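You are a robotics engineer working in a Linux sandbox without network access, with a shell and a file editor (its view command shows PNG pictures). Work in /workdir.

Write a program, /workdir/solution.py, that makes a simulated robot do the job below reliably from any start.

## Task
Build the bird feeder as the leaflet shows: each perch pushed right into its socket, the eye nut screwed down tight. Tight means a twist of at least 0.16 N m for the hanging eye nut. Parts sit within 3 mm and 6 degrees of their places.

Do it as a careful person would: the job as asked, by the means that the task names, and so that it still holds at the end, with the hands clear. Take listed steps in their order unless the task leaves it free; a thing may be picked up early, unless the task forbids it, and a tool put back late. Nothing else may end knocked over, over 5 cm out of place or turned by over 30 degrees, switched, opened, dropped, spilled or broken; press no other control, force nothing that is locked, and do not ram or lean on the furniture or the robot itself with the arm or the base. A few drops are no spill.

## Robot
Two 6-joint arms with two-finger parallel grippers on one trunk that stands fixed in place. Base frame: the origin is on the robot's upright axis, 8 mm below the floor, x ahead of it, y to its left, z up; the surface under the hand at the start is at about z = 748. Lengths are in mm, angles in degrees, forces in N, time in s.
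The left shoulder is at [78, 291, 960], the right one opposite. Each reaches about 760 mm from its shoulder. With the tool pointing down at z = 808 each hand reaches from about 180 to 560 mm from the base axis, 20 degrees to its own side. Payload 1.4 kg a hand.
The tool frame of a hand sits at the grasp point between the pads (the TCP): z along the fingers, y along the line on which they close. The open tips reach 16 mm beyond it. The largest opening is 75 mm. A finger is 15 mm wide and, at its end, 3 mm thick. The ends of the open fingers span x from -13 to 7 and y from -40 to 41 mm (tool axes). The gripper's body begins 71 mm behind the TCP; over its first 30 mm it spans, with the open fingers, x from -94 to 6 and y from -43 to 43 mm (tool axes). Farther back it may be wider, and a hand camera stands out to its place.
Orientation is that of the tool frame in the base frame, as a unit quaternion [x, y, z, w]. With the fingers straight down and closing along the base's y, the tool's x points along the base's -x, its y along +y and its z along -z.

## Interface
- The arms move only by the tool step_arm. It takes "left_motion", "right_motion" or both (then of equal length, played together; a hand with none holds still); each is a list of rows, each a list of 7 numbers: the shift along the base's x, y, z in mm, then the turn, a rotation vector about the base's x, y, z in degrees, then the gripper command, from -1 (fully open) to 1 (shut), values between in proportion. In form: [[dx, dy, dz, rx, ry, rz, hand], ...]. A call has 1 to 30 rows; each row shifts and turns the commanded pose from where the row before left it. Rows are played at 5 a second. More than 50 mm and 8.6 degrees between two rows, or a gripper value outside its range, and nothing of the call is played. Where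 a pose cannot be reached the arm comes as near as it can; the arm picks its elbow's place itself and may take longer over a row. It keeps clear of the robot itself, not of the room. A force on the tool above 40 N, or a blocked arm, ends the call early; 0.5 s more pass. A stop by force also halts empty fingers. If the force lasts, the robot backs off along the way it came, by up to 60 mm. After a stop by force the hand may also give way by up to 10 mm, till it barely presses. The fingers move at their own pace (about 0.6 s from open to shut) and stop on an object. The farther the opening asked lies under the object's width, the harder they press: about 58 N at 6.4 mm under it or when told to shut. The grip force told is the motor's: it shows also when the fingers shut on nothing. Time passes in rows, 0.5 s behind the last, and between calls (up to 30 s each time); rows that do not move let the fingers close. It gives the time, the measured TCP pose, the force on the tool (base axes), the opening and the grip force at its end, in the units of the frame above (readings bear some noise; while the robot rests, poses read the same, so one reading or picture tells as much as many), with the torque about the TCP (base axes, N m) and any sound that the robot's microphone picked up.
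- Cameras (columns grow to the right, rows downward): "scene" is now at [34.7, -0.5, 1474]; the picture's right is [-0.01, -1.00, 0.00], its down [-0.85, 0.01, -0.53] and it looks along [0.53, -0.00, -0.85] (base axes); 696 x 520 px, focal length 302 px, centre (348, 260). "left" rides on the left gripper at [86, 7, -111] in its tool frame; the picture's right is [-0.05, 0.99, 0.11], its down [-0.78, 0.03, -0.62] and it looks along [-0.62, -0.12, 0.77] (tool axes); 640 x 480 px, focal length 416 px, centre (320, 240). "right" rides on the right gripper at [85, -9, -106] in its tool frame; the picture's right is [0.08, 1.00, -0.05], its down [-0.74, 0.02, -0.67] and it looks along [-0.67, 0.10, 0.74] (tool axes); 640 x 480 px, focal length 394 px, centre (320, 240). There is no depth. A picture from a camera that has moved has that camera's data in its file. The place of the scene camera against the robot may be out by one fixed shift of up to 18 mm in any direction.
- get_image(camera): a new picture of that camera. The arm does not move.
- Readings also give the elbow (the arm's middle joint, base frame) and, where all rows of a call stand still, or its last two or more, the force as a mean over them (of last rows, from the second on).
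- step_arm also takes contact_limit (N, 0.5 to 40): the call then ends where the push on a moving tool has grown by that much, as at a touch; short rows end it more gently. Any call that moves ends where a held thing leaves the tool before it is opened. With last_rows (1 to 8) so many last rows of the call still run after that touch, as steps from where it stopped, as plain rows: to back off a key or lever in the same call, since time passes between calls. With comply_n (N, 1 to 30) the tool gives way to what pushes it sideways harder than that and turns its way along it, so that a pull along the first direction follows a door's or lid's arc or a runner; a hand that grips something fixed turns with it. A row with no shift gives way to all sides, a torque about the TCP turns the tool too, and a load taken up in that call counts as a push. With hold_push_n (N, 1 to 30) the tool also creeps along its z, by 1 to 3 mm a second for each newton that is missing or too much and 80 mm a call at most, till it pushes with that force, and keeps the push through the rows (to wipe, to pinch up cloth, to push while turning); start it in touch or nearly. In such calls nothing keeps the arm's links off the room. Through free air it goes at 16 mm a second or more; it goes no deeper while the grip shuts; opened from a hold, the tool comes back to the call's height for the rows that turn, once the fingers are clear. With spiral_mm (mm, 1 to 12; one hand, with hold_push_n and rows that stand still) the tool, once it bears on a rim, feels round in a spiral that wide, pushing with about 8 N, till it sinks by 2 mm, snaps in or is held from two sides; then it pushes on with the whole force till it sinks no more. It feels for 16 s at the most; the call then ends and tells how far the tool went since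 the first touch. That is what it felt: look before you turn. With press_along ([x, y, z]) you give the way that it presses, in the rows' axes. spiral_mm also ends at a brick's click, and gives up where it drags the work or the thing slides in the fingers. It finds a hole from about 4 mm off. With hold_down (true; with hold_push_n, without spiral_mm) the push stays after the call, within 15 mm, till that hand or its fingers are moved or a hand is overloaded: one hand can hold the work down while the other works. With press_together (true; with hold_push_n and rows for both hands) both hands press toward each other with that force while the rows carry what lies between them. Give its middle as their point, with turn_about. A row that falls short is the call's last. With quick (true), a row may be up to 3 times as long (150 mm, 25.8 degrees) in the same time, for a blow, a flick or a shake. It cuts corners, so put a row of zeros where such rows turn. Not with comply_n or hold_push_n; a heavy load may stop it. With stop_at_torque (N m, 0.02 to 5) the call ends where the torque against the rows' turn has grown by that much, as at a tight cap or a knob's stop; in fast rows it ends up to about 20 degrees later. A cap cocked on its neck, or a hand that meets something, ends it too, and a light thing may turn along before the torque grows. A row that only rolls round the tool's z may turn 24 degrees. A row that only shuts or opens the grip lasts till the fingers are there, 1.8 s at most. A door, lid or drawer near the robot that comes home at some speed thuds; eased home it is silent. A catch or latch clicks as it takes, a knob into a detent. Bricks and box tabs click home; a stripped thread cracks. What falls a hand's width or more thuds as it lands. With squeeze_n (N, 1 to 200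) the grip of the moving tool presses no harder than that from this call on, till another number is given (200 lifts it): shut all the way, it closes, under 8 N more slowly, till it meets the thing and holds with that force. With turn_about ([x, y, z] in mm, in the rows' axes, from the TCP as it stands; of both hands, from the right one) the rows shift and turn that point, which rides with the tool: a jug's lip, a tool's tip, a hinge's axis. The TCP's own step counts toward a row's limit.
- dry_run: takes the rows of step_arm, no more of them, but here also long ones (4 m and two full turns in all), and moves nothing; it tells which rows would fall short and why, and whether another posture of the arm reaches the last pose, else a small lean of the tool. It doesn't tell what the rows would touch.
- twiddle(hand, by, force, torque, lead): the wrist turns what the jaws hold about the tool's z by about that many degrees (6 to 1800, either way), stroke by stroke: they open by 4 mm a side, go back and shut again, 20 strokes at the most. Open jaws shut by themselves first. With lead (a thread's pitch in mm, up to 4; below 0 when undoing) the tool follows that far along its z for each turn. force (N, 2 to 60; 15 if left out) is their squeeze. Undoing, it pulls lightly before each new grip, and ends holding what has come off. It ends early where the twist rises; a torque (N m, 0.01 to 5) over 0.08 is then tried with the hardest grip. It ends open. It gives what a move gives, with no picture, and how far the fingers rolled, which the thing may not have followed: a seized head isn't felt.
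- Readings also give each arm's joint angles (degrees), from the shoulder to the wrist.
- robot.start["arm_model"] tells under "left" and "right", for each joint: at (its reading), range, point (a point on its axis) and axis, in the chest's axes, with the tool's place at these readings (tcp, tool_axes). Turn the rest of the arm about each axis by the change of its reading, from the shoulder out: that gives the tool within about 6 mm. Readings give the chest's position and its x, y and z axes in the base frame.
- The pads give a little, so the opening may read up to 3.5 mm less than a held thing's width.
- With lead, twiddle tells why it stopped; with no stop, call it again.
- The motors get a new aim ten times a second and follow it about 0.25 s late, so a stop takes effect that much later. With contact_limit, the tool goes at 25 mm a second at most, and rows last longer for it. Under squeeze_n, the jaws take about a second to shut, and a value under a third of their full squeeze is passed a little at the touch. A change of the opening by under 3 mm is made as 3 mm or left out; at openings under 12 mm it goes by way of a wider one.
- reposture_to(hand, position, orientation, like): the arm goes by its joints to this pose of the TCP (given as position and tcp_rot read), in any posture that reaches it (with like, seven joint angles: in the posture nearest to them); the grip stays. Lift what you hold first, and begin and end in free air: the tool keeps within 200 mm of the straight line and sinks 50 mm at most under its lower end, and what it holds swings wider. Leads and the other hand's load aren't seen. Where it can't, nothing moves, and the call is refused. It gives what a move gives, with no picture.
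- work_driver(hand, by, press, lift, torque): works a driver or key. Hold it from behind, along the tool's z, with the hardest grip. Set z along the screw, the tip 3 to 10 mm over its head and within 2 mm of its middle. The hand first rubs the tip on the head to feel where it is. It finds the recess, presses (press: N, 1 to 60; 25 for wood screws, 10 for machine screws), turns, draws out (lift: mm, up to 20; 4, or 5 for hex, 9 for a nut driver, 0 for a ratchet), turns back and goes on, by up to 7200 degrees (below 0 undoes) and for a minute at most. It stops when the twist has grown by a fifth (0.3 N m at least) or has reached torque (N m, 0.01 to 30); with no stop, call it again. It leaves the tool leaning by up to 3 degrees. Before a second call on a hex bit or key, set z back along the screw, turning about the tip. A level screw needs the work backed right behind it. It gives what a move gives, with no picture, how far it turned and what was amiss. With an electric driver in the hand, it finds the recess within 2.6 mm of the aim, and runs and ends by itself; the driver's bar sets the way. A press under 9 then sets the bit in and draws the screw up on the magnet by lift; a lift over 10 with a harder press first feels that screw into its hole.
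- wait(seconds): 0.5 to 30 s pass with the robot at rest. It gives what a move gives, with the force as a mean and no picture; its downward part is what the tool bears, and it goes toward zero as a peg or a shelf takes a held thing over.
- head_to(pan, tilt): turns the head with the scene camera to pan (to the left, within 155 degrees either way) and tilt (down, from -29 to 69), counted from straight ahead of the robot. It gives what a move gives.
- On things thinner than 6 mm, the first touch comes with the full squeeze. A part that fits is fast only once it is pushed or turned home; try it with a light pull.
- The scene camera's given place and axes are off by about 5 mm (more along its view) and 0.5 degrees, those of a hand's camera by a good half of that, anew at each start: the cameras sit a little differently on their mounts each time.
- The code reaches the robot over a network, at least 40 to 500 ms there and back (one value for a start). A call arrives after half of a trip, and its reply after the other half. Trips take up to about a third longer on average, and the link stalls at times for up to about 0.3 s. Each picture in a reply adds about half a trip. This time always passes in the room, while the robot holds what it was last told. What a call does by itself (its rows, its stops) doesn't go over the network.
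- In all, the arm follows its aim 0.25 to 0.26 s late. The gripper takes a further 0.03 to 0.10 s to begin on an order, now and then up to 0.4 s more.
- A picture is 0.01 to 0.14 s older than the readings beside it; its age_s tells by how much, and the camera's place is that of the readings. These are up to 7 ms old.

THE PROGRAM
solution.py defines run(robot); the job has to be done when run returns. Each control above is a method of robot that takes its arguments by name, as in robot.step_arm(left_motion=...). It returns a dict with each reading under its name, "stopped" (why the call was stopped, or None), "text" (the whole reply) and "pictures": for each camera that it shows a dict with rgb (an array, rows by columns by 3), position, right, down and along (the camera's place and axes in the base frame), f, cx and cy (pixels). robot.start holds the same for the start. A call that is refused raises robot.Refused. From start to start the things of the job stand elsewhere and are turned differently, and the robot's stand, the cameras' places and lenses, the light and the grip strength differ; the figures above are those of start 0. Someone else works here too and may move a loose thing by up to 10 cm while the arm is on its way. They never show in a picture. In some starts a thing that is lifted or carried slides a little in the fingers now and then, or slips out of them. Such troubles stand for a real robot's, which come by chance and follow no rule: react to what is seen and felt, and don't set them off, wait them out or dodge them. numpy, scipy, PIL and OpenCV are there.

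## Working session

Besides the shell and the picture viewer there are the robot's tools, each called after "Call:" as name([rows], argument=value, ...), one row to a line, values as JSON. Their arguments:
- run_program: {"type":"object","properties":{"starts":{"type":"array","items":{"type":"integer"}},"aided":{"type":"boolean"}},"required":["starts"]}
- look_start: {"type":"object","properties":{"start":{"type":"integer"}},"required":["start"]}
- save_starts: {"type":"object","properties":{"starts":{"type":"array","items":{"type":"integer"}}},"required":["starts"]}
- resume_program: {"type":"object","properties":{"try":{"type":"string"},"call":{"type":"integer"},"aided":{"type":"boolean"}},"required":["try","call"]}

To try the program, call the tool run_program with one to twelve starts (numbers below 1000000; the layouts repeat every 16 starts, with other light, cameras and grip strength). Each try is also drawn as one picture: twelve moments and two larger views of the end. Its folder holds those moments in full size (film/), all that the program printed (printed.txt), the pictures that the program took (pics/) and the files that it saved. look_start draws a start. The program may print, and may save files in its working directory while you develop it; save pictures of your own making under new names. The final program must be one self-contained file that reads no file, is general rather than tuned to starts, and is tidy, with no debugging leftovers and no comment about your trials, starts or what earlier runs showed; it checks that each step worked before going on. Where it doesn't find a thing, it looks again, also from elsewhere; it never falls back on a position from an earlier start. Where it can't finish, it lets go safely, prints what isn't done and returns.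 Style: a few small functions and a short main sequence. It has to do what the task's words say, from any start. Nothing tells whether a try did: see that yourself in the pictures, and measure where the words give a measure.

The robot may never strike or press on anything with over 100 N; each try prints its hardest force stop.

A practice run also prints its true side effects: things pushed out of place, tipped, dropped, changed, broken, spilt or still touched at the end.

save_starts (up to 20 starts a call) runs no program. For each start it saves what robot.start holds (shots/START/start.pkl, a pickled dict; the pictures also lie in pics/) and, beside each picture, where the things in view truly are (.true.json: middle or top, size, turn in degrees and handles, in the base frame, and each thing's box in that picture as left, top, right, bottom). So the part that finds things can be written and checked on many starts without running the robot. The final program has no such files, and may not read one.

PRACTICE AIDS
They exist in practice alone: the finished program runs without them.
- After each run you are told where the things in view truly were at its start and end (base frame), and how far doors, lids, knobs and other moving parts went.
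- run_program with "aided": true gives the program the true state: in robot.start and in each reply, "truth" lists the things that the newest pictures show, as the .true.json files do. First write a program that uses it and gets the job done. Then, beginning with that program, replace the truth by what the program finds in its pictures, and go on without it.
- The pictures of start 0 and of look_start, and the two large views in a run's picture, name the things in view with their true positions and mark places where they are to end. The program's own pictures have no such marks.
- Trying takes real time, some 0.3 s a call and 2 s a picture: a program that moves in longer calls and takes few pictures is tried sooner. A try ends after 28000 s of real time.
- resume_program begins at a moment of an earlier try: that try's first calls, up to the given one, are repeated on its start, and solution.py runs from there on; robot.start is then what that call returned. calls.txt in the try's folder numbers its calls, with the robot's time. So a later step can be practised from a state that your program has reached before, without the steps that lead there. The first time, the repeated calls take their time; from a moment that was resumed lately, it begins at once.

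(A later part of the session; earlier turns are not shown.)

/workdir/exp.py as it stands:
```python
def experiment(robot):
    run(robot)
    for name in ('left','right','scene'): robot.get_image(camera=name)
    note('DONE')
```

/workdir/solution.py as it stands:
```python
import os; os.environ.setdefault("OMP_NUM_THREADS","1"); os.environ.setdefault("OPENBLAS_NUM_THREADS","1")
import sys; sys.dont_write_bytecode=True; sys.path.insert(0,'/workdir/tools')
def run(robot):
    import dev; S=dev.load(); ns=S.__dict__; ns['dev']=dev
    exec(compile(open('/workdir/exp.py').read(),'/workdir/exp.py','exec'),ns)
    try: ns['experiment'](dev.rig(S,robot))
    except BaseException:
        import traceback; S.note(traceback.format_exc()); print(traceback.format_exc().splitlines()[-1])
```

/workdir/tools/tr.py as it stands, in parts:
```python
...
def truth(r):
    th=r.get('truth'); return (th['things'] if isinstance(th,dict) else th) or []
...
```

```bash
cd /workdir && export OMP_NUM_THREADS=1 PYTHONPATH=$PYTHONPATH:/workdir:/workdir/tools && python tools/touch.py 053 | cut -c1-200 | head -50; cat tools/build.py | head -120
```

```text
053_start176 111 step_arm perch 2.2 mm 0 deg | first perch | poised -0.29
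053_start176 111 step_arm perch 2.2 mm 1 deg | first perch | poised -0.29
053_start176 111 step_arm perch 2.2 mm 0 deg | first perch | poised -0.29
053_start176 111 step_arm perch 2.8 mm 0 deg | first perch | poised -0.29
053_start176 111 step_arm rest 3.2 mm 0 deg | first perch | poised -0.29
053_start176 485 step_arm lid 32.1 mm 1 deg | lid | FETCH lid 11.2 left -100.0 46.0
053_start176 486 get_image lid 29.3 mm 0 deg | lid | FETCH lid 11.2 left -100.0 46.0
053_start177 577 step_arm base 8.1 mm 2 deg | eye nut | FETCH nut 13.04 right -63.33 76.0
053_start177 577 step_arm ring 8.0 mm 2 deg | eye nut | FETCH nut 13.04 right -63.33 76.0
053_start177 577 step_arm ring 8.0 mm 2 deg | eye nut | FETCH nut 13.04 right -63.33 76.0
053_start177 577 step_arm perch 8.5 mm 2 deg | eye nut | FETCH nut 13.04 right -63.33 76.0
053_start177 577 step_arm perch 8.2 mm 2 deg | eye nut | FETCH nut 13.04 right -63.33 76.0
053_start177 577 step_arm perch 9.5 mm 2 deg | eye nut | FETCH nut 13.04 right -63.33 76.0
053_start177 577 step_arm perch 8.2 mm 3 deg | eye nut | FETCH nut 13.04 right -63.33 76.0
053_start177 577 step_arm tube 8.0 mm 2 deg | eye nut | FETCH nut 13.04 right -63.33 76.0
053_start177 577 step_arm tube 8.0 mm 3 deg | eye nut | FETCH nut 13.04 right -63.33 76.0
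053_start177 577 step_arm lid 9.1 mm 2 deg | eye nut | FETCH nut 13.04 right -63.33 76.0
053_start177 577 step_arm roof 10.1 mm 8 deg | eye nut | FETCH nut 13.04 right -63.33 76.0
053_start177 581 step_arm perch 2.0 mm 2 deg | eye nut | poised -0.43
053_start177 581 step_arm perch 2.0 mm 2 deg | eye nut | poised -0.43
053_start181 214 step_arm perch 3.2 mm 1 deg | second perch | settle [0.2  0.88 2.88 0.33 0.1  0.1 ]
053_start181 214 step_arm perch 2.0 mm 1 deg | second perch | settle [0.2  0.88 2.88 0.33 0.1  0.1 ]
053_start181 214 step_arm rest 2.0 mm 1 deg | second perch | settle [0.2  0.88 2.88 0.33 0.1  0.1 ]
053_start181 397 step_arm rest 2.0 mm 0 deg | fourth perch | poised 0.99
053_start184 157 step_arm ring 1.0 mm 6 deg | first perch | relaxed [2.38 1.18 1.27]
053_start184 157 step_arm perch 7.0 mm 6 deg | first perch | relaxed [2.38 1.18 1.27]
053_start184 167 step_arm perch 2.2 mm 1 deg | second perch | poised -3.39
053_start184 221 step_arm tube 2.2 mm 2 deg | lower tube | RELAY tube 12.55 left [650.   30.  748.3
053_start184 227 step_arm tube 2.0 mm 1 deg | lower tube | poised -3.57
053_start184 230 step_arm tube 3.2 mm 0 deg | lower tube | settle [ 5.06  1.87  7.66 -0.1  -0.86  0
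053_start184 275 step_arm tube 2.2 mm 0 deg | lower tube | RELAY tube 10.31 left [610.    80.   748
053_start184 282 step_arm tube 2.0 mm 1 deg | lower tube | poised -1.06
053_start184 283 step_arm tube 2.2 mm 0 deg | lower tube | settle [-1.27  2.86 -8.58  0.47  0.63  0
053_start184 285 step_arm tube 2.2 mm 0 deg | lower tube | settle [ 0.66  0.48  5.14 -0.18 -0.53  0
053_start184 468 step_arm perch 3.2 mm 3 deg | fourth perch | FETCH perch 7.08 left -90.34 42.27
053_start187 33 get_image cone 3.2 mm 0 deg | cone | FETCH cone 7.6 left -50.0 58.0
053_start187 34 step_arm cone 36.4 mm 1 deg | cone | seek cone [0.53 0.46] 
053_start188 203 step_arm perch 2.0 mm 1 deg | second perch | poised -2.03
053_start188 203 step_arm perch 2.2 mm 1 deg | second perch | poised -2.03
053_start188 203 step_arm rest 2.2 mm 1 deg | second perch | poised -2.03
053_start188 205 step_arm perch 2.2 mm 1 deg | second perch | settle [0.79 2.81 0.19 0.62 0.24 0.08]
053_start188 409 step_arm ring 1.4 mm 3 deg | fourth perch | FETCH perch 1.15 left -17.62 47.18
053_start188 409 step_arm perch 3.6 mm 4 deg | fourth perch | FETCH perch 1.15 left -17.62 47.18
053_start188 411 step_arm perch 2.2 mm 1 deg | fourth perch | FETCH perch 1.15 left -17.62 47.18
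053_start188 413 step_arm perch 2.2 mm 1 deg | fourth perch | poised 1.12
053_start188 413 step_arm rest 2.2 mm 1 deg | fourth perch | poised 1.12
"""builds the single file: python tools/build.py [out]"""
import sys,ast,re,builtins; sys.path.insert(0,'/workdir/tools'); import dev,glob
parts=[open(f).read().strip('\n') for f in sorted(glob.glob('/workdir/src/[a-z]_*.py'))]
src='\n\n\n'.join(parts)+'\n'; lines=src.split('\n'); drop=set()
for n in ast.walk(ast.parse(src)):
    if isinstance(n,ast.Expr) and isinstance(n.value,ast.Call) and isinstance(n.value.func,ast.Name) and re.fullmatch('note|trace.*',n.value.func.id):
        drop|=set(range(n.lineno-1,n.end_lineno))
out='\n'.join(l for i,l in enumerate(lines) if i not in drop); tree=ast.parse(out)
assert not re.search(r'\b(note|trace\w*)\(',out)
open(sys.argv[1] if len(sys.argv)>1 else '/workdir/tmp/final.py','w').write(out)
loads={n.id for n in ast.walk(tree) if isinstance(n,ast.Name) and isinstance(n.ctx,ast.Load)}|{n.attr for n in ast.walk(tree) if isinstance(n,ast.Attribute) and isinstance(n.ctx,ast.Load)}
for n in ast.walk(tree):
    if isinstance(n,(ast.FunctionDef,ast.ClassDef)) and n.name not in loads and n.name not in('run','__init__'): print('unused def',n.name)
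    if isinstance(n,ast.Attribute) and isinstance(n.ctx,ast.Store) and n.attr not in loads: print('unused attr',n.attr)
    if isinstance(n,ast.FunctionDef):
        L={m.id for m in ast.walk(n) if isinstance(m,ast.Name) and isinstance(m.ctx,ast.Load)}
        for v in ({m.id for m in ast.walk(n) if isinstance(m,ast.Name) and isinstance(m.ctx,ast.Store)}|{a.arg for a in n.args.args})-L-{'_','self'}: print('unused',n.name,v)
for n in tree.body:
    if isinstance(n,ast.Assign):
        for m in ast.walk(n.targets[0]):
            if isinstance(m,ast.Name) and m.id not in loads: print('unused const',m.id)
import symtable
top=symtable.symtable(out,'f','exec'); G={s.get_name() for s in top.get_symbols() if s.is_assigned() or s.is_imported() or s.is_namespace()}|set(dir(builtins))
def walk(t):
    for s in t.get_symbols():
        if s.is_global() and s.is_referenced() and s.get_name() not in G: print('undefined',t.get_name(),s.get_name())
    for c in t.get_children(): walk(c)
walk(top)
print(len(out.splitlines()),'lines; longest',max(map(len,out.splitlines())),'; over 120:',sum(len(l)>120 for l in out.splitlines()))
```

```bash
cd /workdir && export OMP_NUM_THREADS=1 PYTHONPATH=$PYTHONPATH:/workdir:/workdir/tools && cat tools/fin.py; ls runs/053_start190 | head -20; python tools/build.py tmp/final_now.py; cmp tmp/final_now.py tmp/final_v15.py; sed -n 1,60p tmp/final_now.py; tail -130 tmp/final_now.py
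```

```text
"""fin.py run: final true state of each try (aided runs)"""
import sys,glob; sys.path.insert(0,'/workdir/tools'); from tr import *
for d in sorted(glob.glob(f'/workdir/runs/{sys.argv[1]}*')):
    L=log(d); T=[truth(r) for n,c,k,r in L if len(truth(r))>8]
    if not T: continue
    th=T[-1]; b=[t for t in th if t['name']=='feeder base']
    if not b: continue
    b=b[0]; s=b['size'][2]/247; z0=b['foot_top_z'][0]; out=[]
    for t in sorted(th,key=lambda t:t['centre'][2]):
        if t['name']=='wooden perch':
            v=np.subtract(t['centre'],b['centre'])[:2]; r=np.hypot(*v)
            if r<90: out.append('short %.1f z %.1f dz %.0f yaw %.0f'%(r-63.2*s,(t['centre'][2]-z0)/s,np.diff(t['foot_top_z'])[0],t['yaw']))
    print(d[-12:],'s %.3f'%s,' | '.join(out))
calls.txt
ck_checking_perch_1.pkl
ck_checking_perch_2.pkl
ck_checking_perch_3.pkl
ck_checking_perch_4.pkl
ck_cone.pkl
ck_eye_nut.pkl
ck_finding_the_parts.pkl
ck_finding_the_perches_again.pkl
ck_first_perch.pkl
ck_fourth_perch.pkl
ck_lid.pkl
ck_lining_up_the_perches.pkl
ck_lower_ring.pkl
ck_lower_tube.pkl
ck_making_room_round_the_base.pkl
ck_mapping_the_table.pkl
ck_roof.pkl
ck_second_perch.pkl
ck_third_perch.pkl
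2460 lines; longest 141 ; over 120: 44
"""Builds the bird feeder: cone, ring, perches, tube, ring, perches, tube, lid, roof, eye nut.

One Kalman filter holds the errors of both arms and the cameras together with the poses of all
parts. It is fed by fitting the parts' outlines to the pictures. All planning is done in the
true frame and turned into the arms' own readings at the last moment. Units: mm, degrees, N.
"""
import re
from collections import namedtuple
from contextlib import suppress
from functools import cached_property

import cv2
import numpy as np
from scipy.linalg import block_diag
from scipy.spatial import ConvexHull, cKDTree
from scipy.spatial.transform import Rotation

X, Y, Z = np.eye(3)
RAD = np.pi / 180
inv, norm = np.linalg.inv, np.linalg.norm


class Trouble(Exception):
    """A step that did not work and cannot be made good where it was noticed."""


class Slip(Trouble):
    """The jaws have lost their hold."""


class Crowded(Trouble):
    """The robot has stopped because the aims of its two arms came too near to each other."""


# ---------------------------------------------------------------- geometry

def pose(shift=(0, 0, 0), turn=(0, 0, 0)):
    """Rigid transforms from shifts and rotation vectors."""
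    shift, turn = np.broadcast_arrays(np.asarray(shift, float), np.asarray(turn, float))
    result = np.zeros(shift.shape[:-1] + (4, 4))
    matrices = Rotation.from_rotvec(turn.reshape(-1, 3) * RAD).as_matrix()
    result[..., :3, :3] = matrices.reshape(turn.shape + (3,))
    result[..., :3, 3] = shift
    result[..., 3, 3] = 1
    return result


def quaternion_pose(shift, quaternion):
    return pose(shift, Rotation.from_quat(quaternion).as_rotvec() / RAD)


def spin(axis, angle):
    return pose(turn=np.multiply.outer(angle, axis))


def slide(axis, length):
    return pose(np.multiply.outer(length, axis))


def apply(transform, points):
        for arm in world.arms:
            for lookout in LOOKOUTS + NEAR_LOOKOUTS:
                if thorough and lookout in LOOKOUTS or world.missing:
                    hover(world, arm, *lookout)
                    scan(world, arm, standard)
            hover(world, arm)
        if not world.missing:
            return
        thorough = False
    raise Trouble(f"a {world.missing[0].kind} is nowhere to be seen")


def map_room(world):
    """Takes the space among the parts as free table, and fences off what lies beyond it and the perches' rest."""
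    centres = np.array([origin(part.pose())[:2] for part in world.parts], np.float32)
    world.area = ConvexHull(centres).equations
    frame = pose(world.level * Z, wrap(azimuth(world.grain) + 90, 180) * Z)
    spread = apply(inv(frame), scenery(world)[:-len(world.fixtures)])
    (near, right, _), (far, left, _) = spread.min(0) - (0, 250, 0), spread.max(0) + (60, 250, 0)
    heights = np.arange(0, 241, 40)
    fence = np.vstack([box([far], np.arange(right, left, 30), heights), box(np.arange(near, far, 30), (right, left), heights)])
    perches = np.array([perch.pose() for perch in world.loose("perch")])
    yaws = azimuth(perches[:, :3, 0])
    rest = pose(np.r_[origin(perches).mean(0)[:2], world.level], (yaws[0] + np.median(wrap(yaws - yaws[0], 180))) * Z)
    world.rest = rest @ slide(X, np.median(origin(inv(rest) @ perches)[:, 0]))
    world.fixtures = np.vstack([PLATFORM, apply(frame, fence), apply(world.rest, REST)])
    world.stack = world.loose("base")


# ---------------------------------------------------------------- the job

def put_aside(world, arm):
    """Puts the load down at a free place, if possible just as it was picked up."""
    part, turns = arm.load, TURNS[arm.load.kind]
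    grips = {arm: (turns @ inv(part.local()), np.r_[12, [3] * len(turns[1:])])}
    for height in (0, 6, 12, 20):
        plans = [(*best_grip(world, part, raised(place, height + 4), grips), place) for place in free_places(world, part, 150)]
        score, _, grip, place = max(plans, key=lambda plan: plan[0], default=[0] * 4)
        if score > 0:
            goal = raised(place, height) @ grip @ part.local()
            return set_down(world, arm, goal, goal[2, 3] - place[2, 3])
    raise Trouble(f"there is no place for the {part.kind}")


def free_hands(world):
    """Takes both hands off the feeder. A load that has slipped out is missing, or else has fallen down the rod."""
    bear(world, {arm: 0 for arm in world.arms})
    for arm in sorted(world.arms, key=lambda arm: not arm.load):
        part, arm.lag = arm.load, Lag()
        if part in world.stack:
            release(world, arm, pose(np.r_[origin(part.pose())[:2], world.level]))
        elif part and arm.opening > 3:
            lift(world, arm)
        elif part:
            arm.load, seat = None, on_rod(world, SEATS[len(world.stack)])
            if norm((origin(part.pose()) - origin(seat))[:2]) > 25 or part.kind == "perch":
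                world.lose(part)
            part.put(world.stack[0], pose(origin(seat), azimuth(part.pose()[:3, 0]) * Z), ON_ROD)
        if not arm.load and not arm.grip:
            set_jaws(world, arm, min(arm.opening + 30, WIDE_OPEN))
            glide(world, arm, backed(arm.pose(), 70))


def recover(world):
    """Finds again whatever has gone astray, and empties both hands."""
    free_hands(world)
    survey(world, False)
    for arm in world.arms:
        if arm.load:
            put_aside(world, arm)


def insist(world, step, *arguments):
    """Does one step of the job, and starts it afresh after any mishap. Gives the last mishap if it never worked."""
    for world.retries in range(6):
        try:
            if world.retries:
                recover(world)
            step(world, *arguments)
            return None
        except Exception as error:
            mishap = error
    return mishap


def withdraw(world):
    """Puts down whatever is still held and parks both hands."""
    if not all(arm.grip for arm in world.arms):
        free_hands(world)
    for arm in world.arms:
        if arm.load:
            put_aside(world, arm)
        hover(world, arm)


STEPS = [
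    ("finding the parts", survey, True),
    ("mapping the table", map_room),
    ("making room round the base", choose_line),
    ("cone", stack, "cone"),
    ("lower ring", stack, "ring"),
    ("first perch", fit_perch, 0),
    ("second perch", fit_perch, 1),
    ("lower tube", stack, "tube"),
    ("upper ring", stack, "ring"),
    ("third perch", fit_perch, 2),
    ("fourth perch", fit_perch, 3),
    ("lining up the perches", true_up),
    ("upper tube", stack, "tube"),
    ("lid", stack, "lid"),
    ("roof", stack, "roof"),
    ("eye nut", stack, "nut"),
    ("tightening the nut", screw_down),
    ("finding the perches again", find_turn),
    *[(f"checking perch {socket + 1}", check_perch, socket) for socket in range(4)],
]


def run(robot):
    world = World(robot)
    for done, (name, step, *arguments) in enumerate(STEPS):
        mishap = insist(world, step, *arguments)
        if mishap:
            print(f"Gave up at {name}: {mishap}. Not done:", ", ".join(rest[0] for rest in STEPS[done:]))
            break
    else:
        print("The feeder is built.")
    for _ in range(3):
        with suppress(Trouble, robot.Refused):
            return withdraw(world)
```

```bash
cd /workdir && export OMP_NUM_THREADS=1 PYTHONPATH=$PYTHONPATH:/workdir:/workdir/tools && cat > tools/endstate.py <<'EOF'
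"""endstate.py run_start: last true state"""
import sys,glob; sys.path.insert(0,'/workdir/tools'); from tr import *
for a in sys.argv[1:]:
  for d in sorted(glob.glob(f'/workdir/runs/{a}*')):
    L=log(d); T=[(n,truth(r)) for n,c,k,r in L if len(truth(r))>8]
    n,th=T[-1]; b=[t for t in th if t['name']=='feeder base'][0]
    print(d[-12:],n,' | '.join('%s %.1f'%(t['name'].split()[-1],np.hypot(*np.subtract(t['centre'],b['centre'])[:2])) for t in sorted(th,key=lambda t:t['centre'][2]) if np.hypot(*np.subtract(t['centre'],b['centre'])[:2])<40))
EOF
python tools/endstate.py 053; cp tmp/final_v15.py solution.py; ls runs/053_start190 | tail -20
```

```text
053_start176 846 ring 1.0 | tube 1.4 | base 0.0 | ring 0.0 | roof 0.0 | nut 0.0
053_start177 834 ring 1.0 | tube 0.0 | base 0.0 | ring 0.0 | roof 1.4 | nut 0.0
053_start178 785 ring 0.0 | tube 1.0 | base 0.0 | ring 1.0 | roof 0.0 | nut 0.0
053_start179 788 ring 1.0 | tube 2.2 | base 0.0 | ring 2.2 | roof 1.0 | nut 0.0
053_start181 803 ring 1.0 | tube 2.2 | base 0.0 | ring 2.0 | roof 1.0 | nut 0.0
053_start183 705 ring 0.0 | tube 1.4 | base 0.0 | ring 1.0 | roof 0.0 | nut 0.0
053_start184 969 ring 1.0 | tube 1.4 | base 0.0 | ring 1.4 | roof 0.0 | nut 0.0
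053_start185 901 ring 1.0 | tube 2.0 | base 0.0 | ring 2.0 | tube 1.0 | roof 1.0 | nut 0.0
053_start187 842 ring 1.0 | tube 1.0 | base 0.0 | ring 0.0 | roof 0.0 | nut 0.0
053_start188 829 ring 0.0 | tube 1.0 | base 0.0 | ring 2.2 | roof 1.0 | nut 0.0
053_start190 765 ring 0.0 | tube 1.4 | base 0.0 | ring 2.2 | tube 1.0 | roof 0.0 | nut 0.0
053_start191 739 ring 0.0 | tube 1.0 | base 0.0 | ring 1.4 | tube 1.0 | roof 0.0 | nut 0.0
o0647.jpg
o0655.jpg
o0664.jpg
o0673.jpg
o0683.jpg
o0691.jpg
o0700.jpg
o0710.jpg
o0724.jpg
o0744.jpg
o0750.jpg
o0751.jpg
o0753.jpg
o0755.jpg
o0757.jpg
o0759.jpg
pics
printed.txt
solution.py
views.pkl
```

Call:
run_program(starts=[200,201,202,203,204,205,206,207,208,209,210,211])

```text
start 200: the program ran to its end; ended at 1696 s after 856 calls; force stops 0; side effects: none; picture: runs/054_start200/film.png
truly, at the start (base frame, mm): feeder base middle [534.0, -105.0, 878.0], turned -14.0 degrees; seed cone middle [387.0, 74.0, 767.0], turned -107.0 degrees; port ring middle [477.0, 95.0, 779.0], turned -38.0 degrees; wooden perch middle [327.0, -226.0, 765.0], turned 76.0 degrees; wooden perch middle [360.0, -235.0, 765.0], turned 76.0 degrees; seed tube middle [725.0, 28.0, 775.0], turned 140.0 degrees; port ring middle [523.0, 262.0, 779.0], turned 159.0 degrees; wooden perch middle [393.0, -243.0, 765.0], turned -107.0 degrees; wooden perch middle [426.0, -251.0, 765.0], turned 76.0 degrees; seed tube middle [477.0, 389.0, 775.0], turned -90.0 degrees; tube lid middle [321.0, -405.0, 761.0], turned -110.0 degrees; rain roof middle [562.0, -343.0, 767.0], turned -88.0 degrees; hanging eye nut middle [432.0, -337.0, 757.0], turned 95.0 degrees; perch rest middle [376.0, -239.0, 756.0], turned -104.0 degrees
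truly, at the end (base frame, mm): feeder base middle [539.0, -96.0, 878.0], turned -29.0 degrees; port ring middle [539.0, -95.0, 784.0], turned -135.0 degrees; wooden perch middle [587.0, -48.0, 769.0], turned 44.0 degrees; wooden perch middle [492.0, -141.0, 868.0], turned 44.0 degrees; seed tube middle [539.0, -95.0, 932.0], turned 128.0 degrees; port ring middle [540.0, -94.0, 883.0], turned 44.0 degrees; wooden perch middle [588.0, -47.0, 867.0], turned -137.0 degrees; wooden perch middle [491.0, -142.0, 769.0], turned 45.0 degrees; seed tube middle [539.0, -94.0, 833.0], turned -101.0 degrees; tube lid middle [539.0, -95.0, 963.0], turned -25.0 degrees; rain roof middle [538.0, -96.0, 976.0], turned -95.0 degrees; hanging eye nut middle [539.0, -96.0, 1018.0], turned -141.0 degrees
The feeder is built.

start 201: the program ran to its end; ended at 1738 s after 872 calls; force stops 0; side effects: none; picture: runs/054_start201/film.png
truly, at the start (base frame, mm): feeder base middle [607.0, -66.0, 869.0], turned 177.0 degrees; seed cone middle [458.0, 197.0, 764.0], turned 119.0 degrees; port ring middle [586.0, 106.0, 776.0], turned 92.0 degrees; wooden perch middle [357.0, -230.0, 762.0], turned -94.0 degrees; wooden perch middle [394.0, -232.0, 762.0], turned -94.0 degrees; seed tube middle [425.0, 69.0, 772.0], turned 18.0 degrees; port ring middle [651.0, 257.0, 776.0], turned -111.0 degrees; wooden perch middle [431.0, -235.0, 762.0], turned -91.0 degrees; wooden perch middle [469.0, -237.0, 762.0], turned -94.0 degrees; seed tube middle [493.0, 344.0, 772.0], turned 63.0 degrees; tube lid middle [439.0, -128.0, 759.0], turned 166.0 degrees; rain roof middle [583.0, -257.0, 765.0], turned -98.0 degrees; hanging eye nut middle [461.0, -368.0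, 755.0], turned -15.0 degrees; perch rest middle [413.0, -233.0, 754.0], turned -94.0 degrees
truly, at the end (base frame, mm): feeder base middle [621.0, -46.0, 869.0], turned -22.0 degrees; port ring middle [621.0, -47.0, 781.0], turned -112.0 degrees; wooden perch middle [597.0, -105.0, 766.0], turned 69.0 degrees; wooden perch middle [646.0, 12.0, 859.0], turned 68.0 degrees; seed tube middle [622.0, -47.0, 827.0], turned -156.0 degrees; port ring middle [622.0, -47.0, 873.0], turned -112.0 degrees; wooden perch middle [599.0, -106.0, 859.0], turned 69.0 degrees; wooden perch middle [645.0, 12.0, 766.0], turned 69.0 degrees; seed tube middle [622.0, -47.0, 920.0], turned 78.0 degrees; tube lid middle [621.0, -46.0, 949.0], turned -1.0 degrees; rain roof middle [621.0, -46.0, 961.0], turned 59.0 degrees; hanging eye nut middle [621.0, -46.0, 1001.0], turned -48.0 degrees
The feeder is built.

start 202: the program ran to its end; ended at 1574 s after 769 calls; force stops 0; side effects: none; picture: runs/054_start202/film.png
truly, at the start (base frame, mm): feeder base middle [495.0, 115.0, 867.0], turned 114.0 degrees; seed cone middle [356.0, 462.0, 766.0], turned -29.0 degrees; port ring middle [686.0, 51.0, 777.0], turned 51.0 degrees; wooden perch middle [403.0, -45.0, 764.0], turned -73.0 degrees; wooden perch middle [437.0, -36.0, 764.0], turned 105.0 degrees; seed tube middle [612.0, 316.0, 773.0], turned -169.0 degrees; port ring middle [429.0, 323.0, 777.0], turned 169.0 degrees; wooden perch middle [471.0, -27.0, 764.0], turned -71.0 degrees; wooden perch middle [504.0, -18.0, 764.0], turned 105.0 degrees; seed tube middle [486.0, 415.0, 773.0], turned -74.0 degrees; tube lid middle [414.0, -273.0, 761.0], turned 38.0 degrees; rain roof middle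 [691.0, -199.0, 766.0], turned -82.0 degrees; hanging eye nut middle [684.0, -336.0, 757.0], turned -176.0 degrees; perch rest middle [454.0, -31.0, 756.0], turned -75.0 degrees
truly, at the end (base frame, mm): feeder base middle [493.0, 121.0, 867.0], turned 105.0 degrees; port ring middle [493.0, 121.0, 782.0], turned 60.0 degrees; wooden perch middle [464.0, 68.0, 858.0], turned -118.0 degrees; wooden perch middle [520.0, 176.0, 858.0], turned 62.0 degrees; seed tube middle [492.0, 122.0, 827.0], turned -110.0 degrees; port ring middle [492.0, 122.0, 871.0], turned -117.0 degrees; wooden perch middle [523.0, 175.0, 768.0], turned -119.0 degrees; wooden perch middle [463.0, 68.0, 768.0], turned 61.0 degrees; seed tube middle [493.0, 122.0, 916.0], turned 176.0 degrees; tube lid middle [493.0, 122.0, 945.0], turned 106.0 degrees; rain roof middle [493.0, 122.0, 956.0], turned -53.0 degrees; hanging eye nut middle [493.0, 121.0, 995.0], turned 115.0 degrees
The feeder is built.

start 203: the program ran to its end; ended at 1508 s after 779 calls; force stops 0; side effects: none; picture: runs/054_start203/film.png
truly, at the start (base frame, mm): feeder base middle [592.0, 36.0, 853.0], turned -116.0 degrees; seed cone middle [345.0, -221.0, 748.0], turned 104.0 degrees; port ring middle [468.0, 162.0, 759.0], turned -27.0 degrees; wooden perch middle [366.0, -126.0, 747.0], turned 101.0 degrees; wooden perch middle [400.0, -119.0, 747.0], turned 101.0 degrees; seed tube middle [401.0, 297.0, 755.0], turned -80.0 degrees; port ring middle [509.0, 246.0, 759.0], turned -24.0 degrees; wooden perch middle [434.0, -113.0, 747.0], turned 101.0 degrees; wooden perch middle [468.0, -106.0, 747.0], turned -79.0 degrees; seed tube middle [438.0, 425.0, 755.0], turned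 -137.0 degrees; tube lid middle [682.0, 179.0, 743.0], turned -58.0 degrees; rain roof middle [605.0, -208.0, 749.0], turned -137.0 degrees; hanging eye nut middle [440.0, -309.0, 739.0], turned -7.0 degrees; perch rest middle [417.0, -116.0, 739.0], turned -79.0 degrees
truly, at the end (base frame, mm): feeder base middle [592.0, 48.0, 853.0], turned -127.0 degrees; port ring middle [591.0, 49.0, 764.0], turned -83.0 degrees; wooden perch middle [583.0, 111.0, 750.0], turned 98.0 degrees; wooden perch middle [599.0, -14.0, 843.0], turned 97.0 degrees; seed tube middle [591.0, 49.0, 811.0], turned -111.0 degrees; port ring middle [591.0, 48.0, 857.0], turned -83.0 degrees; wooden perch middle [600.0, -14.0, 750.0], turned 99.0 degrees; wooden perch middle [582.0, 111.0, 843.0], turned -81.0 degrees; seed tube middle [591.0, 48.0, 904.0], turned -155.0 degrees; tube lid middle [591.0, 48.0, 934.0], turned -60.0 degrees; rain roof middle [591.0, 48.0, 945.0], turned -121.0 degrees; hanging eye nut middle [592.0, 48.0, 985.0], turned 13.0 degrees
The feeder is built.

start 204: the program ran to its end; ended at 1477 s after 715 calls; force stops 0; side effects: none; picture: runs/054_start204/film.png
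truly, at the start (base frame, mm): feeder base middle [472.0, -67.0, 874.0], turned -117.0 degrees; seed cone middle [639.0, 38.0, 764.0], turned -149.0 degrees; port ring middle [626.0, 244.0, 776.0], turned -101.0 degrees; wooden perch middle [432.0, -201.0, 761.0], turned -86.0 degrees; wooden perch middle [466.0, -199.0, 761.0], turned 94.0 degrees; seed tube middle [637.0, 409.0, 771.0], turned 160.0 degrees; port ring middle [467.0, 163.0, 776.0], turned 177.0 degrees; wooden perch middle [499.0, -196.0, 761.0], turned 94.0 degrees; wooden perch middle [533.0, -194.0, 761.0], turned -86.0 degrees; seed tube middle [512.0, 351.0, 771.0], turned -175.0 degrees; tube lid middle [653.0, -122.0, 758.0], turned -39.0 degrees; rain roof middle [757.0, -324.0, 764.0], turned -11.0 degrees; hanging eye nut middle [546.0, -346.0, 754.0], turned -6.0 degrees; perch rest middle [483.0, -198.0, 752.0], turned -86.0 degrees
truly, at the end (base frame, mm): feeder base middle [470.0, -67.0, 874.0], turned -118.0 degrees; port ring middle [469.0, -67.0, 879.0], turned -131.0 degrees; wooden perch middle [510.0, -15.0, 766.0], turned -128.0 degrees; wooden perch middle [512.0, -16.0, 864.0], turned -130.0 degrees; seed tube middle [469.0, -67.0, 928.0], turned 108.0 degrees; port ring middle [469.0, -67.0, 781.0], turned -128.0 degrees; wooden perch middle [428.0, -119.0, 766.0], turned 51.0 degrees; wooden perch middle [424.0, -117.0, 864.0], turned -132.0 degrees; seed tube middle [469.0, -66.0, 830.0], turned 145.0 degrees; tube lid middle [470.0, -67.0, 959.0], turned 12.0 degrees; rain roof middle [470.0, -67.0, 971.0], turned 39.0 degrees; hanging eye nut middle [470.0, -67.0, 1013.0], turned 7.0 degrees
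The feeder is built.

start 205: the program ran to its end; ended at 1625 s after 780 calls; force stops 0; side effects: none; picture: runs/054_start205/film.png
truly, at the start (base frame, mm): feeder base middle [470.0, 15.0, 878.0], turned 103.0 degrees; seed cone middle [560.0, 193.0, 768.0], turned 27.0 degrees; port ring middle [372.0, 245.0, 780.0], turned -33.0 degrees; wooden perch middle [247.0, -182.0, 765.0], turned 93.0 degrees; wooden perch middle [284.0, -180.0, 765.0], turned 93.0 degrees; seed tube middle [482.0, 410.0, 776.0], turned 68.0 degrees; port ring middle [572.0, 351.0, 780.0], turned -27.0 degrees; wooden perch middle [322.0, -178.0, 765.0], turned -87.0 degrees; wooden perch middle [359.0, -153.0, 765.0], turned 83.0 degrees; seed tube middle [317.0, 134.0, 776.0], turned 29.0 degrees; tube lid middle [308.0, -381.0, 762.0], turned -28.0 degrees; rain roof middle [492.0, -191.0, 768.0], turned 112.0 degrees; hanging eye nut middle [437.0, -359.0, 758.0], turned 177.0 degrees; perch rest middle [303.0, -179.0, 757.0], turned -87.0 degrees
truly, at the end (base frame, mm): feeder base middle [468.0, 17.0, 878.0], turned 101.0 degrees; port ring middle [468.0, 17.0, 785.0], turned -83.0 degrees; wooden perch middle [476.0, -50.0, 770.0], turned 96.0 degrees; wooden perch middle [456.0, 84.0, 868.0], turned 100.0 degrees; seed tube middle [468.0, 17.0, 932.0], turned -31.0 degrees; port ring middle [467.0, 18.0, 883.0], turned -81.0 degrees; wooden perch middle [459.0, 83.0, 770.0], turned -82.0 degrees; wooden perch middle [478.0, -48.0, 868.0], turned 99.0 degrees; seed tube middle [467.0, 17.0, 834.0], turned 138.0 degrees; tube lid middle [468.0, 17.0, 963.0], turned 57.0 degrees; rain roof middle [468.0, 17.0, 976.0], turned 91.0 degrees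; hanging eye nut middle [468.0, 17.0, 1017.0], turned 47.0 degrees
The feeder is built.

start 206: the program ran to its end; ended at 806 s after 432 calls; force stops 0; side effects: none; picture: runs/054_start206/film.png
truly, at the start (base frame, mm): feeder base middle [490.0, 262.0, 867.0], turned -67.0 degrees; seed cone middle [475.0, -114.0, 762.0], turned 105.0 degrees; port ring middle [292.0, 247.0, 773.0], turned -77.0 degrees; wooden perch middle [314.0, -20.0, 761.0], turned -71.0 degrees; wooden perch middle [348.0, -8.0, 761.0], turned -71.0 degrees; seed tube middle [370.0, 437.0, 769.0], turned 140.0 degrees; port ring middle [462.0, 500.0, 773.0], turned -22.0 degrees; wooden perch middle [382.0, 3.0, 761.0], turned -71.0 degrees; wooden perch middle [415.0, 15.0, 761.0], turned -70.0 degrees; seed tube middle [297.0, 604.0, 769.0], turned -28.0 degrees; tube lid middle [262.0, 469.0, 756.0], turned 97.0 degrees; rain roof middle [556.0, 93.0, 762.0], turned 3.0 degrees; hanging eye nut middle [583.0, -87.0, 752.0], turned 167.0 degrees; perch rest middle [365.0, -3.0, 752.0], turned -71.0 degrees; leaflet middle [727.0, 338.0, 875.0], turned -81.0 degrees
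truly, at the end (base frame, mm): feeder base middle [489.0, 261.0, 867.0], turned -67.0 degrees; port ring middle [489.0, 261.0, 778.0], turned -71.0 degrees; wooden perch middle [510.0, 201.0, 764.0], turned -69.0 degrees; wooden perch middle [511.0, 203.0, 858.0], turned -70.0 degrees; seed tube middle [489.0, 262.0, 825.0], turned 108.0 degrees; port ring middle [489.0, 262.0, 872.0], turned -70.0 degrees; wooden perch middle [467.0, 321.0, 764.0], turned -71.0 degrees; wooden perch middle [416.0, 12.0, 761.0], turned -68.0 degrees; seed tube middle [297.0, 604.0, 769.0], turned -28.0 degrees; tube lid middle [262.0, 469.0, 756.0], turned 97.0 degrees; rain roof middle [556.0, 93.0, 762.0], turned 3.0 degrees; hanging eye nut middle [583.0, -87.0, 752.0], turned 167.0 degrees
Gave up at fourth perch: the perch cannot be taken the right way. Not done: fourth perch, lining up the perches, upper tube, lid, roof, eye nut, tightening the nut, finding the perches again, checking perch 1, checking perch 2, checking perch 3, checking perch 4

start 207: the program ran to its end; ended at 1644 s after 795 calls; force stops 0; side effects: none; picture: runs/054_start207/film.png
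truly, at the start (base frame, mm): feeder base middle [578.0, 270.0, 875.0], turned 103.0 degrees; seed cone middle [288.0, 269.0, 763.0], turned -51.0 degrees; port ring middle [420.0, 440.0, 775.0], turned 159.0 degrees; wooden perch middle [387.0, 16.0, 762.0], turned 130.0 degrees; wooden perch middle [415.0, 39.0, 762.0], turned 132.0 degrees; seed tube middle [265.0, 435.0, 771.0], turned 163.0 degrees; port ring middle [459.0, 575.0, 775.0], turned 44.0 degrees; wooden perch middle [442.0, 62.0, 762.0], turned 130.0 degrees; wooden perch middle [469.0, 85.0, 762.0], turned 134.0 degrees; seed tube middle [417.0, 234.0, 771.0], turned -5.0 degrees; tube lid middle [271.0, 569.0, 758.0], turned 4.0 degrees; rain roof middle [471.0, -133.0, 764.0], turned 51.0 degrees; hanging eye nut middle [578.0, 49.0, 753.0], turned 168.0 degrees; perch rest middle [428.0, 51.0, 753.0], turned -50.0 degrees; leaflet middle [745.0, 468.0, 882.0], turned -78.0 degrees
truly, at the end (base frame, mm): feeder base middle [561.0, 205.0, 875.0], turned -25.0 degrees; port ring middle [561.0, 206.0, 781.0], turned -1.0 degrees; wooden perch middle [494.0, 205.0, 864.0], turned -178.0 degrees; wooden perch middle [493.0, 206.0, 765.0], turned 180.0 degrees; seed tube middle [561.0, 206.0, 929.0], turned -67.0 degrees; port ring middle [561.0, 206.0, 879.0], turned -180.0 degrees; wooden perch middle [628.0, 207.0, 864.0], turned 2.0 degrees; wooden perch middle [628.0, 206.0, 765.0], turned 0.0 degrees; seed tube middle [561.0, 207.0, 830.0], turned -136.0 degrees; tube lid middle [561.0, 205.0, 960.0], turned -138.0 degrees; rain roof middle [561.0, 205.0, 973.0], turned -127.0 degrees; hanging eye nut middle [561.0, 205.0, 1015.0], turned 94.0 degrees
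The feeder is built.

start 208: the program ran to its end; ended at 1685 s after 731 calls; force stops 0; side effects: none; picture: runs/054_start208/film.png
truly, at the start (base frame, mm): feeder base middle [489.0, 36.0, 872.0], turned -95.0 degrees; seed cone middle [506.0, 286.0, 766.0], turned -88.0 degrees; port ring middle [655.0, 134.0, 777.0], turned 169.0 degrees; wooden perch middle [252.0, -49.0, 765.0], turned 51.0 degrees; wooden perch middle [282.0, -73.0, 765.0], turned 56.0 degrees; seed tube middle [401.0, 169.0, 773.0], turned -105.0 degrees; port ring middle [740.0, 234.0, 777.0], turned 173.0 degrees; wooden perch middle [311.0, -97.0, 765.0], turned 56.0 degrees; wooden perch middle [341.0, -120.0, 765.0], turned -129.0 degrees; seed tube middle [605.0, 254.0, 773.0], turned -61.0 degrees; tube lid middle [260.0, -267.0, 760.0], turned -158.0 degrees; rain roof middle [444.0, -171.0, 766.0], turned -118.0 degrees; hanging eye nut middle [365.0, -301.0, 756.0], turned 71.0 degrees; perch rest middle [297.0, -85.0, 756.0], turned -129.0 degrees
truly, at the end (base frame, mm): feeder base middle [490.0, 39.0, 872.0], turned -99.0 degrees; port ring middle [490.0, 39.0, 782.0], turned 77.0 degrees; wooden perch middle [505.0, 102.0, 768.0], turned 77.0 degrees; wooden perch middle [504.0, 101.0, 862.0], turned 76.0 degrees; seed tube middle [489.0, 39.0, 829.0], turned -148.0 degrees; port ring middle [489.0, 39.0, 876.0], turned 77.0 degrees; wooden perch middle [476.0, -23.0, 768.0], turned 77.0 degrees; wooden perch middle [474.0, -23.0, 862.0], turned -104.0 degrees; seed tube middle [490.0, 39.0, 923.0], turned -115.0 degrees; tube lid middle [490.0, 39.0, 953.0], turned -114.0 degrees; rain roof middle [490.0, 39.0, 965.0], turned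 -107.0 degrees; hanging eye nut middle [490.0, 39.0, 1005.0], turned 28.0 degrees
The feeder is built.

start 209: the program ran to its end; ended at 1709 s after 814 calls; force stops 0; side effects: none; picture: runs/054_start209/film.png
truly, at the start (base frame, mm): feeder base middle [434.0, 95.0, 861.0], turned -92.0 degrees; seed cone middle [541.0, 338.0, 759.0], turned 156.0 degrees; port ring middle [755.0, 127.0, 770.0], turned 33.0 degrees; wooden perch middle [308.0, -173.0, 758.0], turned 52.0 degrees; wooden perch middle [338.0, -197.0, 758.0], turned -128.0 degrees; seed tube middle [554.0, -6.0, 767.0], turned -105.0 degrees; port ring middle [677.0, 252.0, 770.0], turned 76.0 degrees; wooden perch middle [368.0, -220.0, 758.0], turned -128.0 degrees; wooden perch middle [398.0, -244.0, 758.0], turned -128.0 degrees; seed tube middle [661.0, 48.0, 767.0], turned 75.0 degrees; tube lid middle [248.0, -391.0, 754.0], turned -1.0 degrees; rain roof middle [537.0, -166.0, 760.0], turned -12.0 degrees; hanging eye nut middle [493.0, -286.0, 750.0], turned 129.0 degrees; perch rest middle [353.0, -208.0, 750.0], turned -128.0 degrees
truly, at the end (base frame, mm): feeder base middle [433.0, 93.0, 861.0], turned -95.0 degrees; port ring middle [433.0, 93.0, 865.0], turned -82.0 degrees; wooden perch middle [425.0, 154.0, 761.0], turned 98.0 degrees; wooden perch middle [424.0, 154.0, 851.0], turned -81.0 degrees; seed tube middle [433.0, 94.0, 820.0], turned -62.0 degrees; port ring middle [433.0, 93.0, 775.0], turned 98.0 degrees; wooden perch middle [441.0, 32.0, 851.0], turned -83.0 degrees; wooden perch middle [442.0, 32.0, 761.0], turned -82.0 degrees; seed tube middle [433.0, 93.0, 910.0], turned 41.0 degrees; tube lid middle [433.0, 93.0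, 939.0], turned 137.0 degrees; rain roof middle [433.0, 93.0, 950.0], turned -31.0 degrees; hanging eye nut middle [433.0, 93.0, 988.0], turned -45.0 degrees
The feeder is built.

start 210: the program ran to its end; ended at 1553 s after 703 calls; force stops 0; side effects: none; picture: runs/054_start210/film.png
truly, at the start (base frame, mm): feeder base middle [492.0, 113.0, 861.0], turned 3.0 degrees; seed cone middle [430.0, 407.0, 757.0], turned -165.0 degrees; port ring middle [544.0, 505.0, 768.0], turned 66.0 degrees; wooden perch middle [431.0, -48.0, 755.0], turned 104.0 degrees; wooden perch middle [465.0, -30.0, 755.0], turned 99.0 degrees; seed tube middle [367.0, 202.0, 764.0], turned -98.0 degrees; port ring middle [575.0, 369.0, 768.0], turned -57.0 degrees; wooden perch middle [498.0, -12.0, 754.0], turned 88.0 degrees; wooden perch middle [537.0, -19.0, 755.0], turned 99.0 degrees; tube lid middle [471.0, 269.0, 751.0], turned 9.0 degrees; rain roof middle [638.0, -26.0, 757.0], turned -87.0 degrees; hanging eye nut middle [574.0, -158.0, 747.0], turned -18.0 degrees; perch rest middle [483.0, -28.0, 747.0], turned -81.0 degrees
truly, at the end (base frame, mm): feeder base middle [492.0, 113.0, 861.0], turned 1.0 degrees; port ring middle [491.0, 112.0, 866.0], turned 78.0 degrees; wooden perch middle [506.0, 174.0, 759.0], turned 77.0 degrees; wooden perch middle [504.0, 174.0, 851.0], turned 77.0 degrees; seed tube middle [491.0, 112.0, 819.0], turned -159.0 degrees; port ring middle [492.0, 113.0, 773.0], turned -103.0 degrees; wooden perch middle [477.0, 51.0, 759.0], turned 76.0 degrees; wooden perch middle [478.0, 50.0, 852.0], turned 78.0 degrees; seed tube middle [492.0, 113.0, 912.0], turned -146.0 degrees; tube lid middle [492.0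, 113.0, 942.0], turned -52.0 degrees; rain roof middle [492.0, 113.0, 954.0], turned -68.0 degrees; hanging eye nut middle [492.0, 113.0, 993.0], turned -106.0 degrees
The feeder is built.

start 211: the program ran to its end; ended at 1398 s after 587 calls; force stops 0; side effects: none; picture: runs/054_start211/film.png
truly, at the start (base frame, mm): feeder base middle [528.0, 56.0, 877.0], turned 102.0 degrees; seed cone middle [348.0, 401.0, 766.0], turned 148.0 degrees; port ring middle [538.0, 329.0, 778.0], turned 7.0 degrees; wooden perch middle [415.0, -125.0, 763.0], turned -93.0 degrees; wooden perch middle [452.0, -127.0, 763.0], turned 87.0 degrees; seed tube middle [483.0, 235.0, 774.0], turned 26.0 degrees; port ring middle [490.0, 419.0, 778.0], turned 49.0 degrees; wooden perch middle [489.0, -129.0, 763.0], turned -93.0 degrees; wooden perch middle [527.0, -131.0, 763.0], turned -91.0 degrees; seed tube middle [445.0, 526.0, 774.0], turned -17.0 degrees; tube lid middle [607.0, -241.0, 760.0], turned -165.0 degrees; rain roof middle [435.0, -279.0, 767.0], turned 172.0 degrees; hanging eye nut middle [601.0, -124.0, 756.0], turned -21.0 degrees; perch rest middle [471.0, -128.0, 755.0], turned -93.0 degrees
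truly, at the end (base frame, mm): feeder base middle [528.0, 56.0, 877.0], turned 102.0 degrees; port ring middle [527.0, 55.0, 783.0], turned -78.0 degrees; wooden perch middle [512.0, 124.0, 768.0], turned -77.0 degrees; wooden perch middle [515.0, 120.0, 867.0], turned 100.0 degrees; seed tube middle [527.0, 55.0, 833.0], turned 9.0 degrees; port ring middle [527.0, 54.0, 882.0], turned -80.0 degrees; wooden perch middle [541.0, -10.0, 768.0], turned -79.0 degrees; wooden perch middle [667.0, -25.0, 752.0], turned -90.0 degrees; seed tube middle [445.0, 526.0, 774.0], turned -17.0 degrees; tube lid middle [607.0, -241.0, 760.0], turned -165.0 degrees; rain roof middle [451.0, -372.0, 767.0], turned 173.0 degrees; hanging eye nut middle [440.0, -210.0, 756.0], turned -150.0 degrees
Gave up at fourth perch: the perch cannot be taken the right way. Not done: fourth perch, lining up the perches, upper tube, lid, roof, eye nut, tightening the nut, finding the perches again, checking perch 1, checking perch 2, checking perch 3, checking perch 4
```

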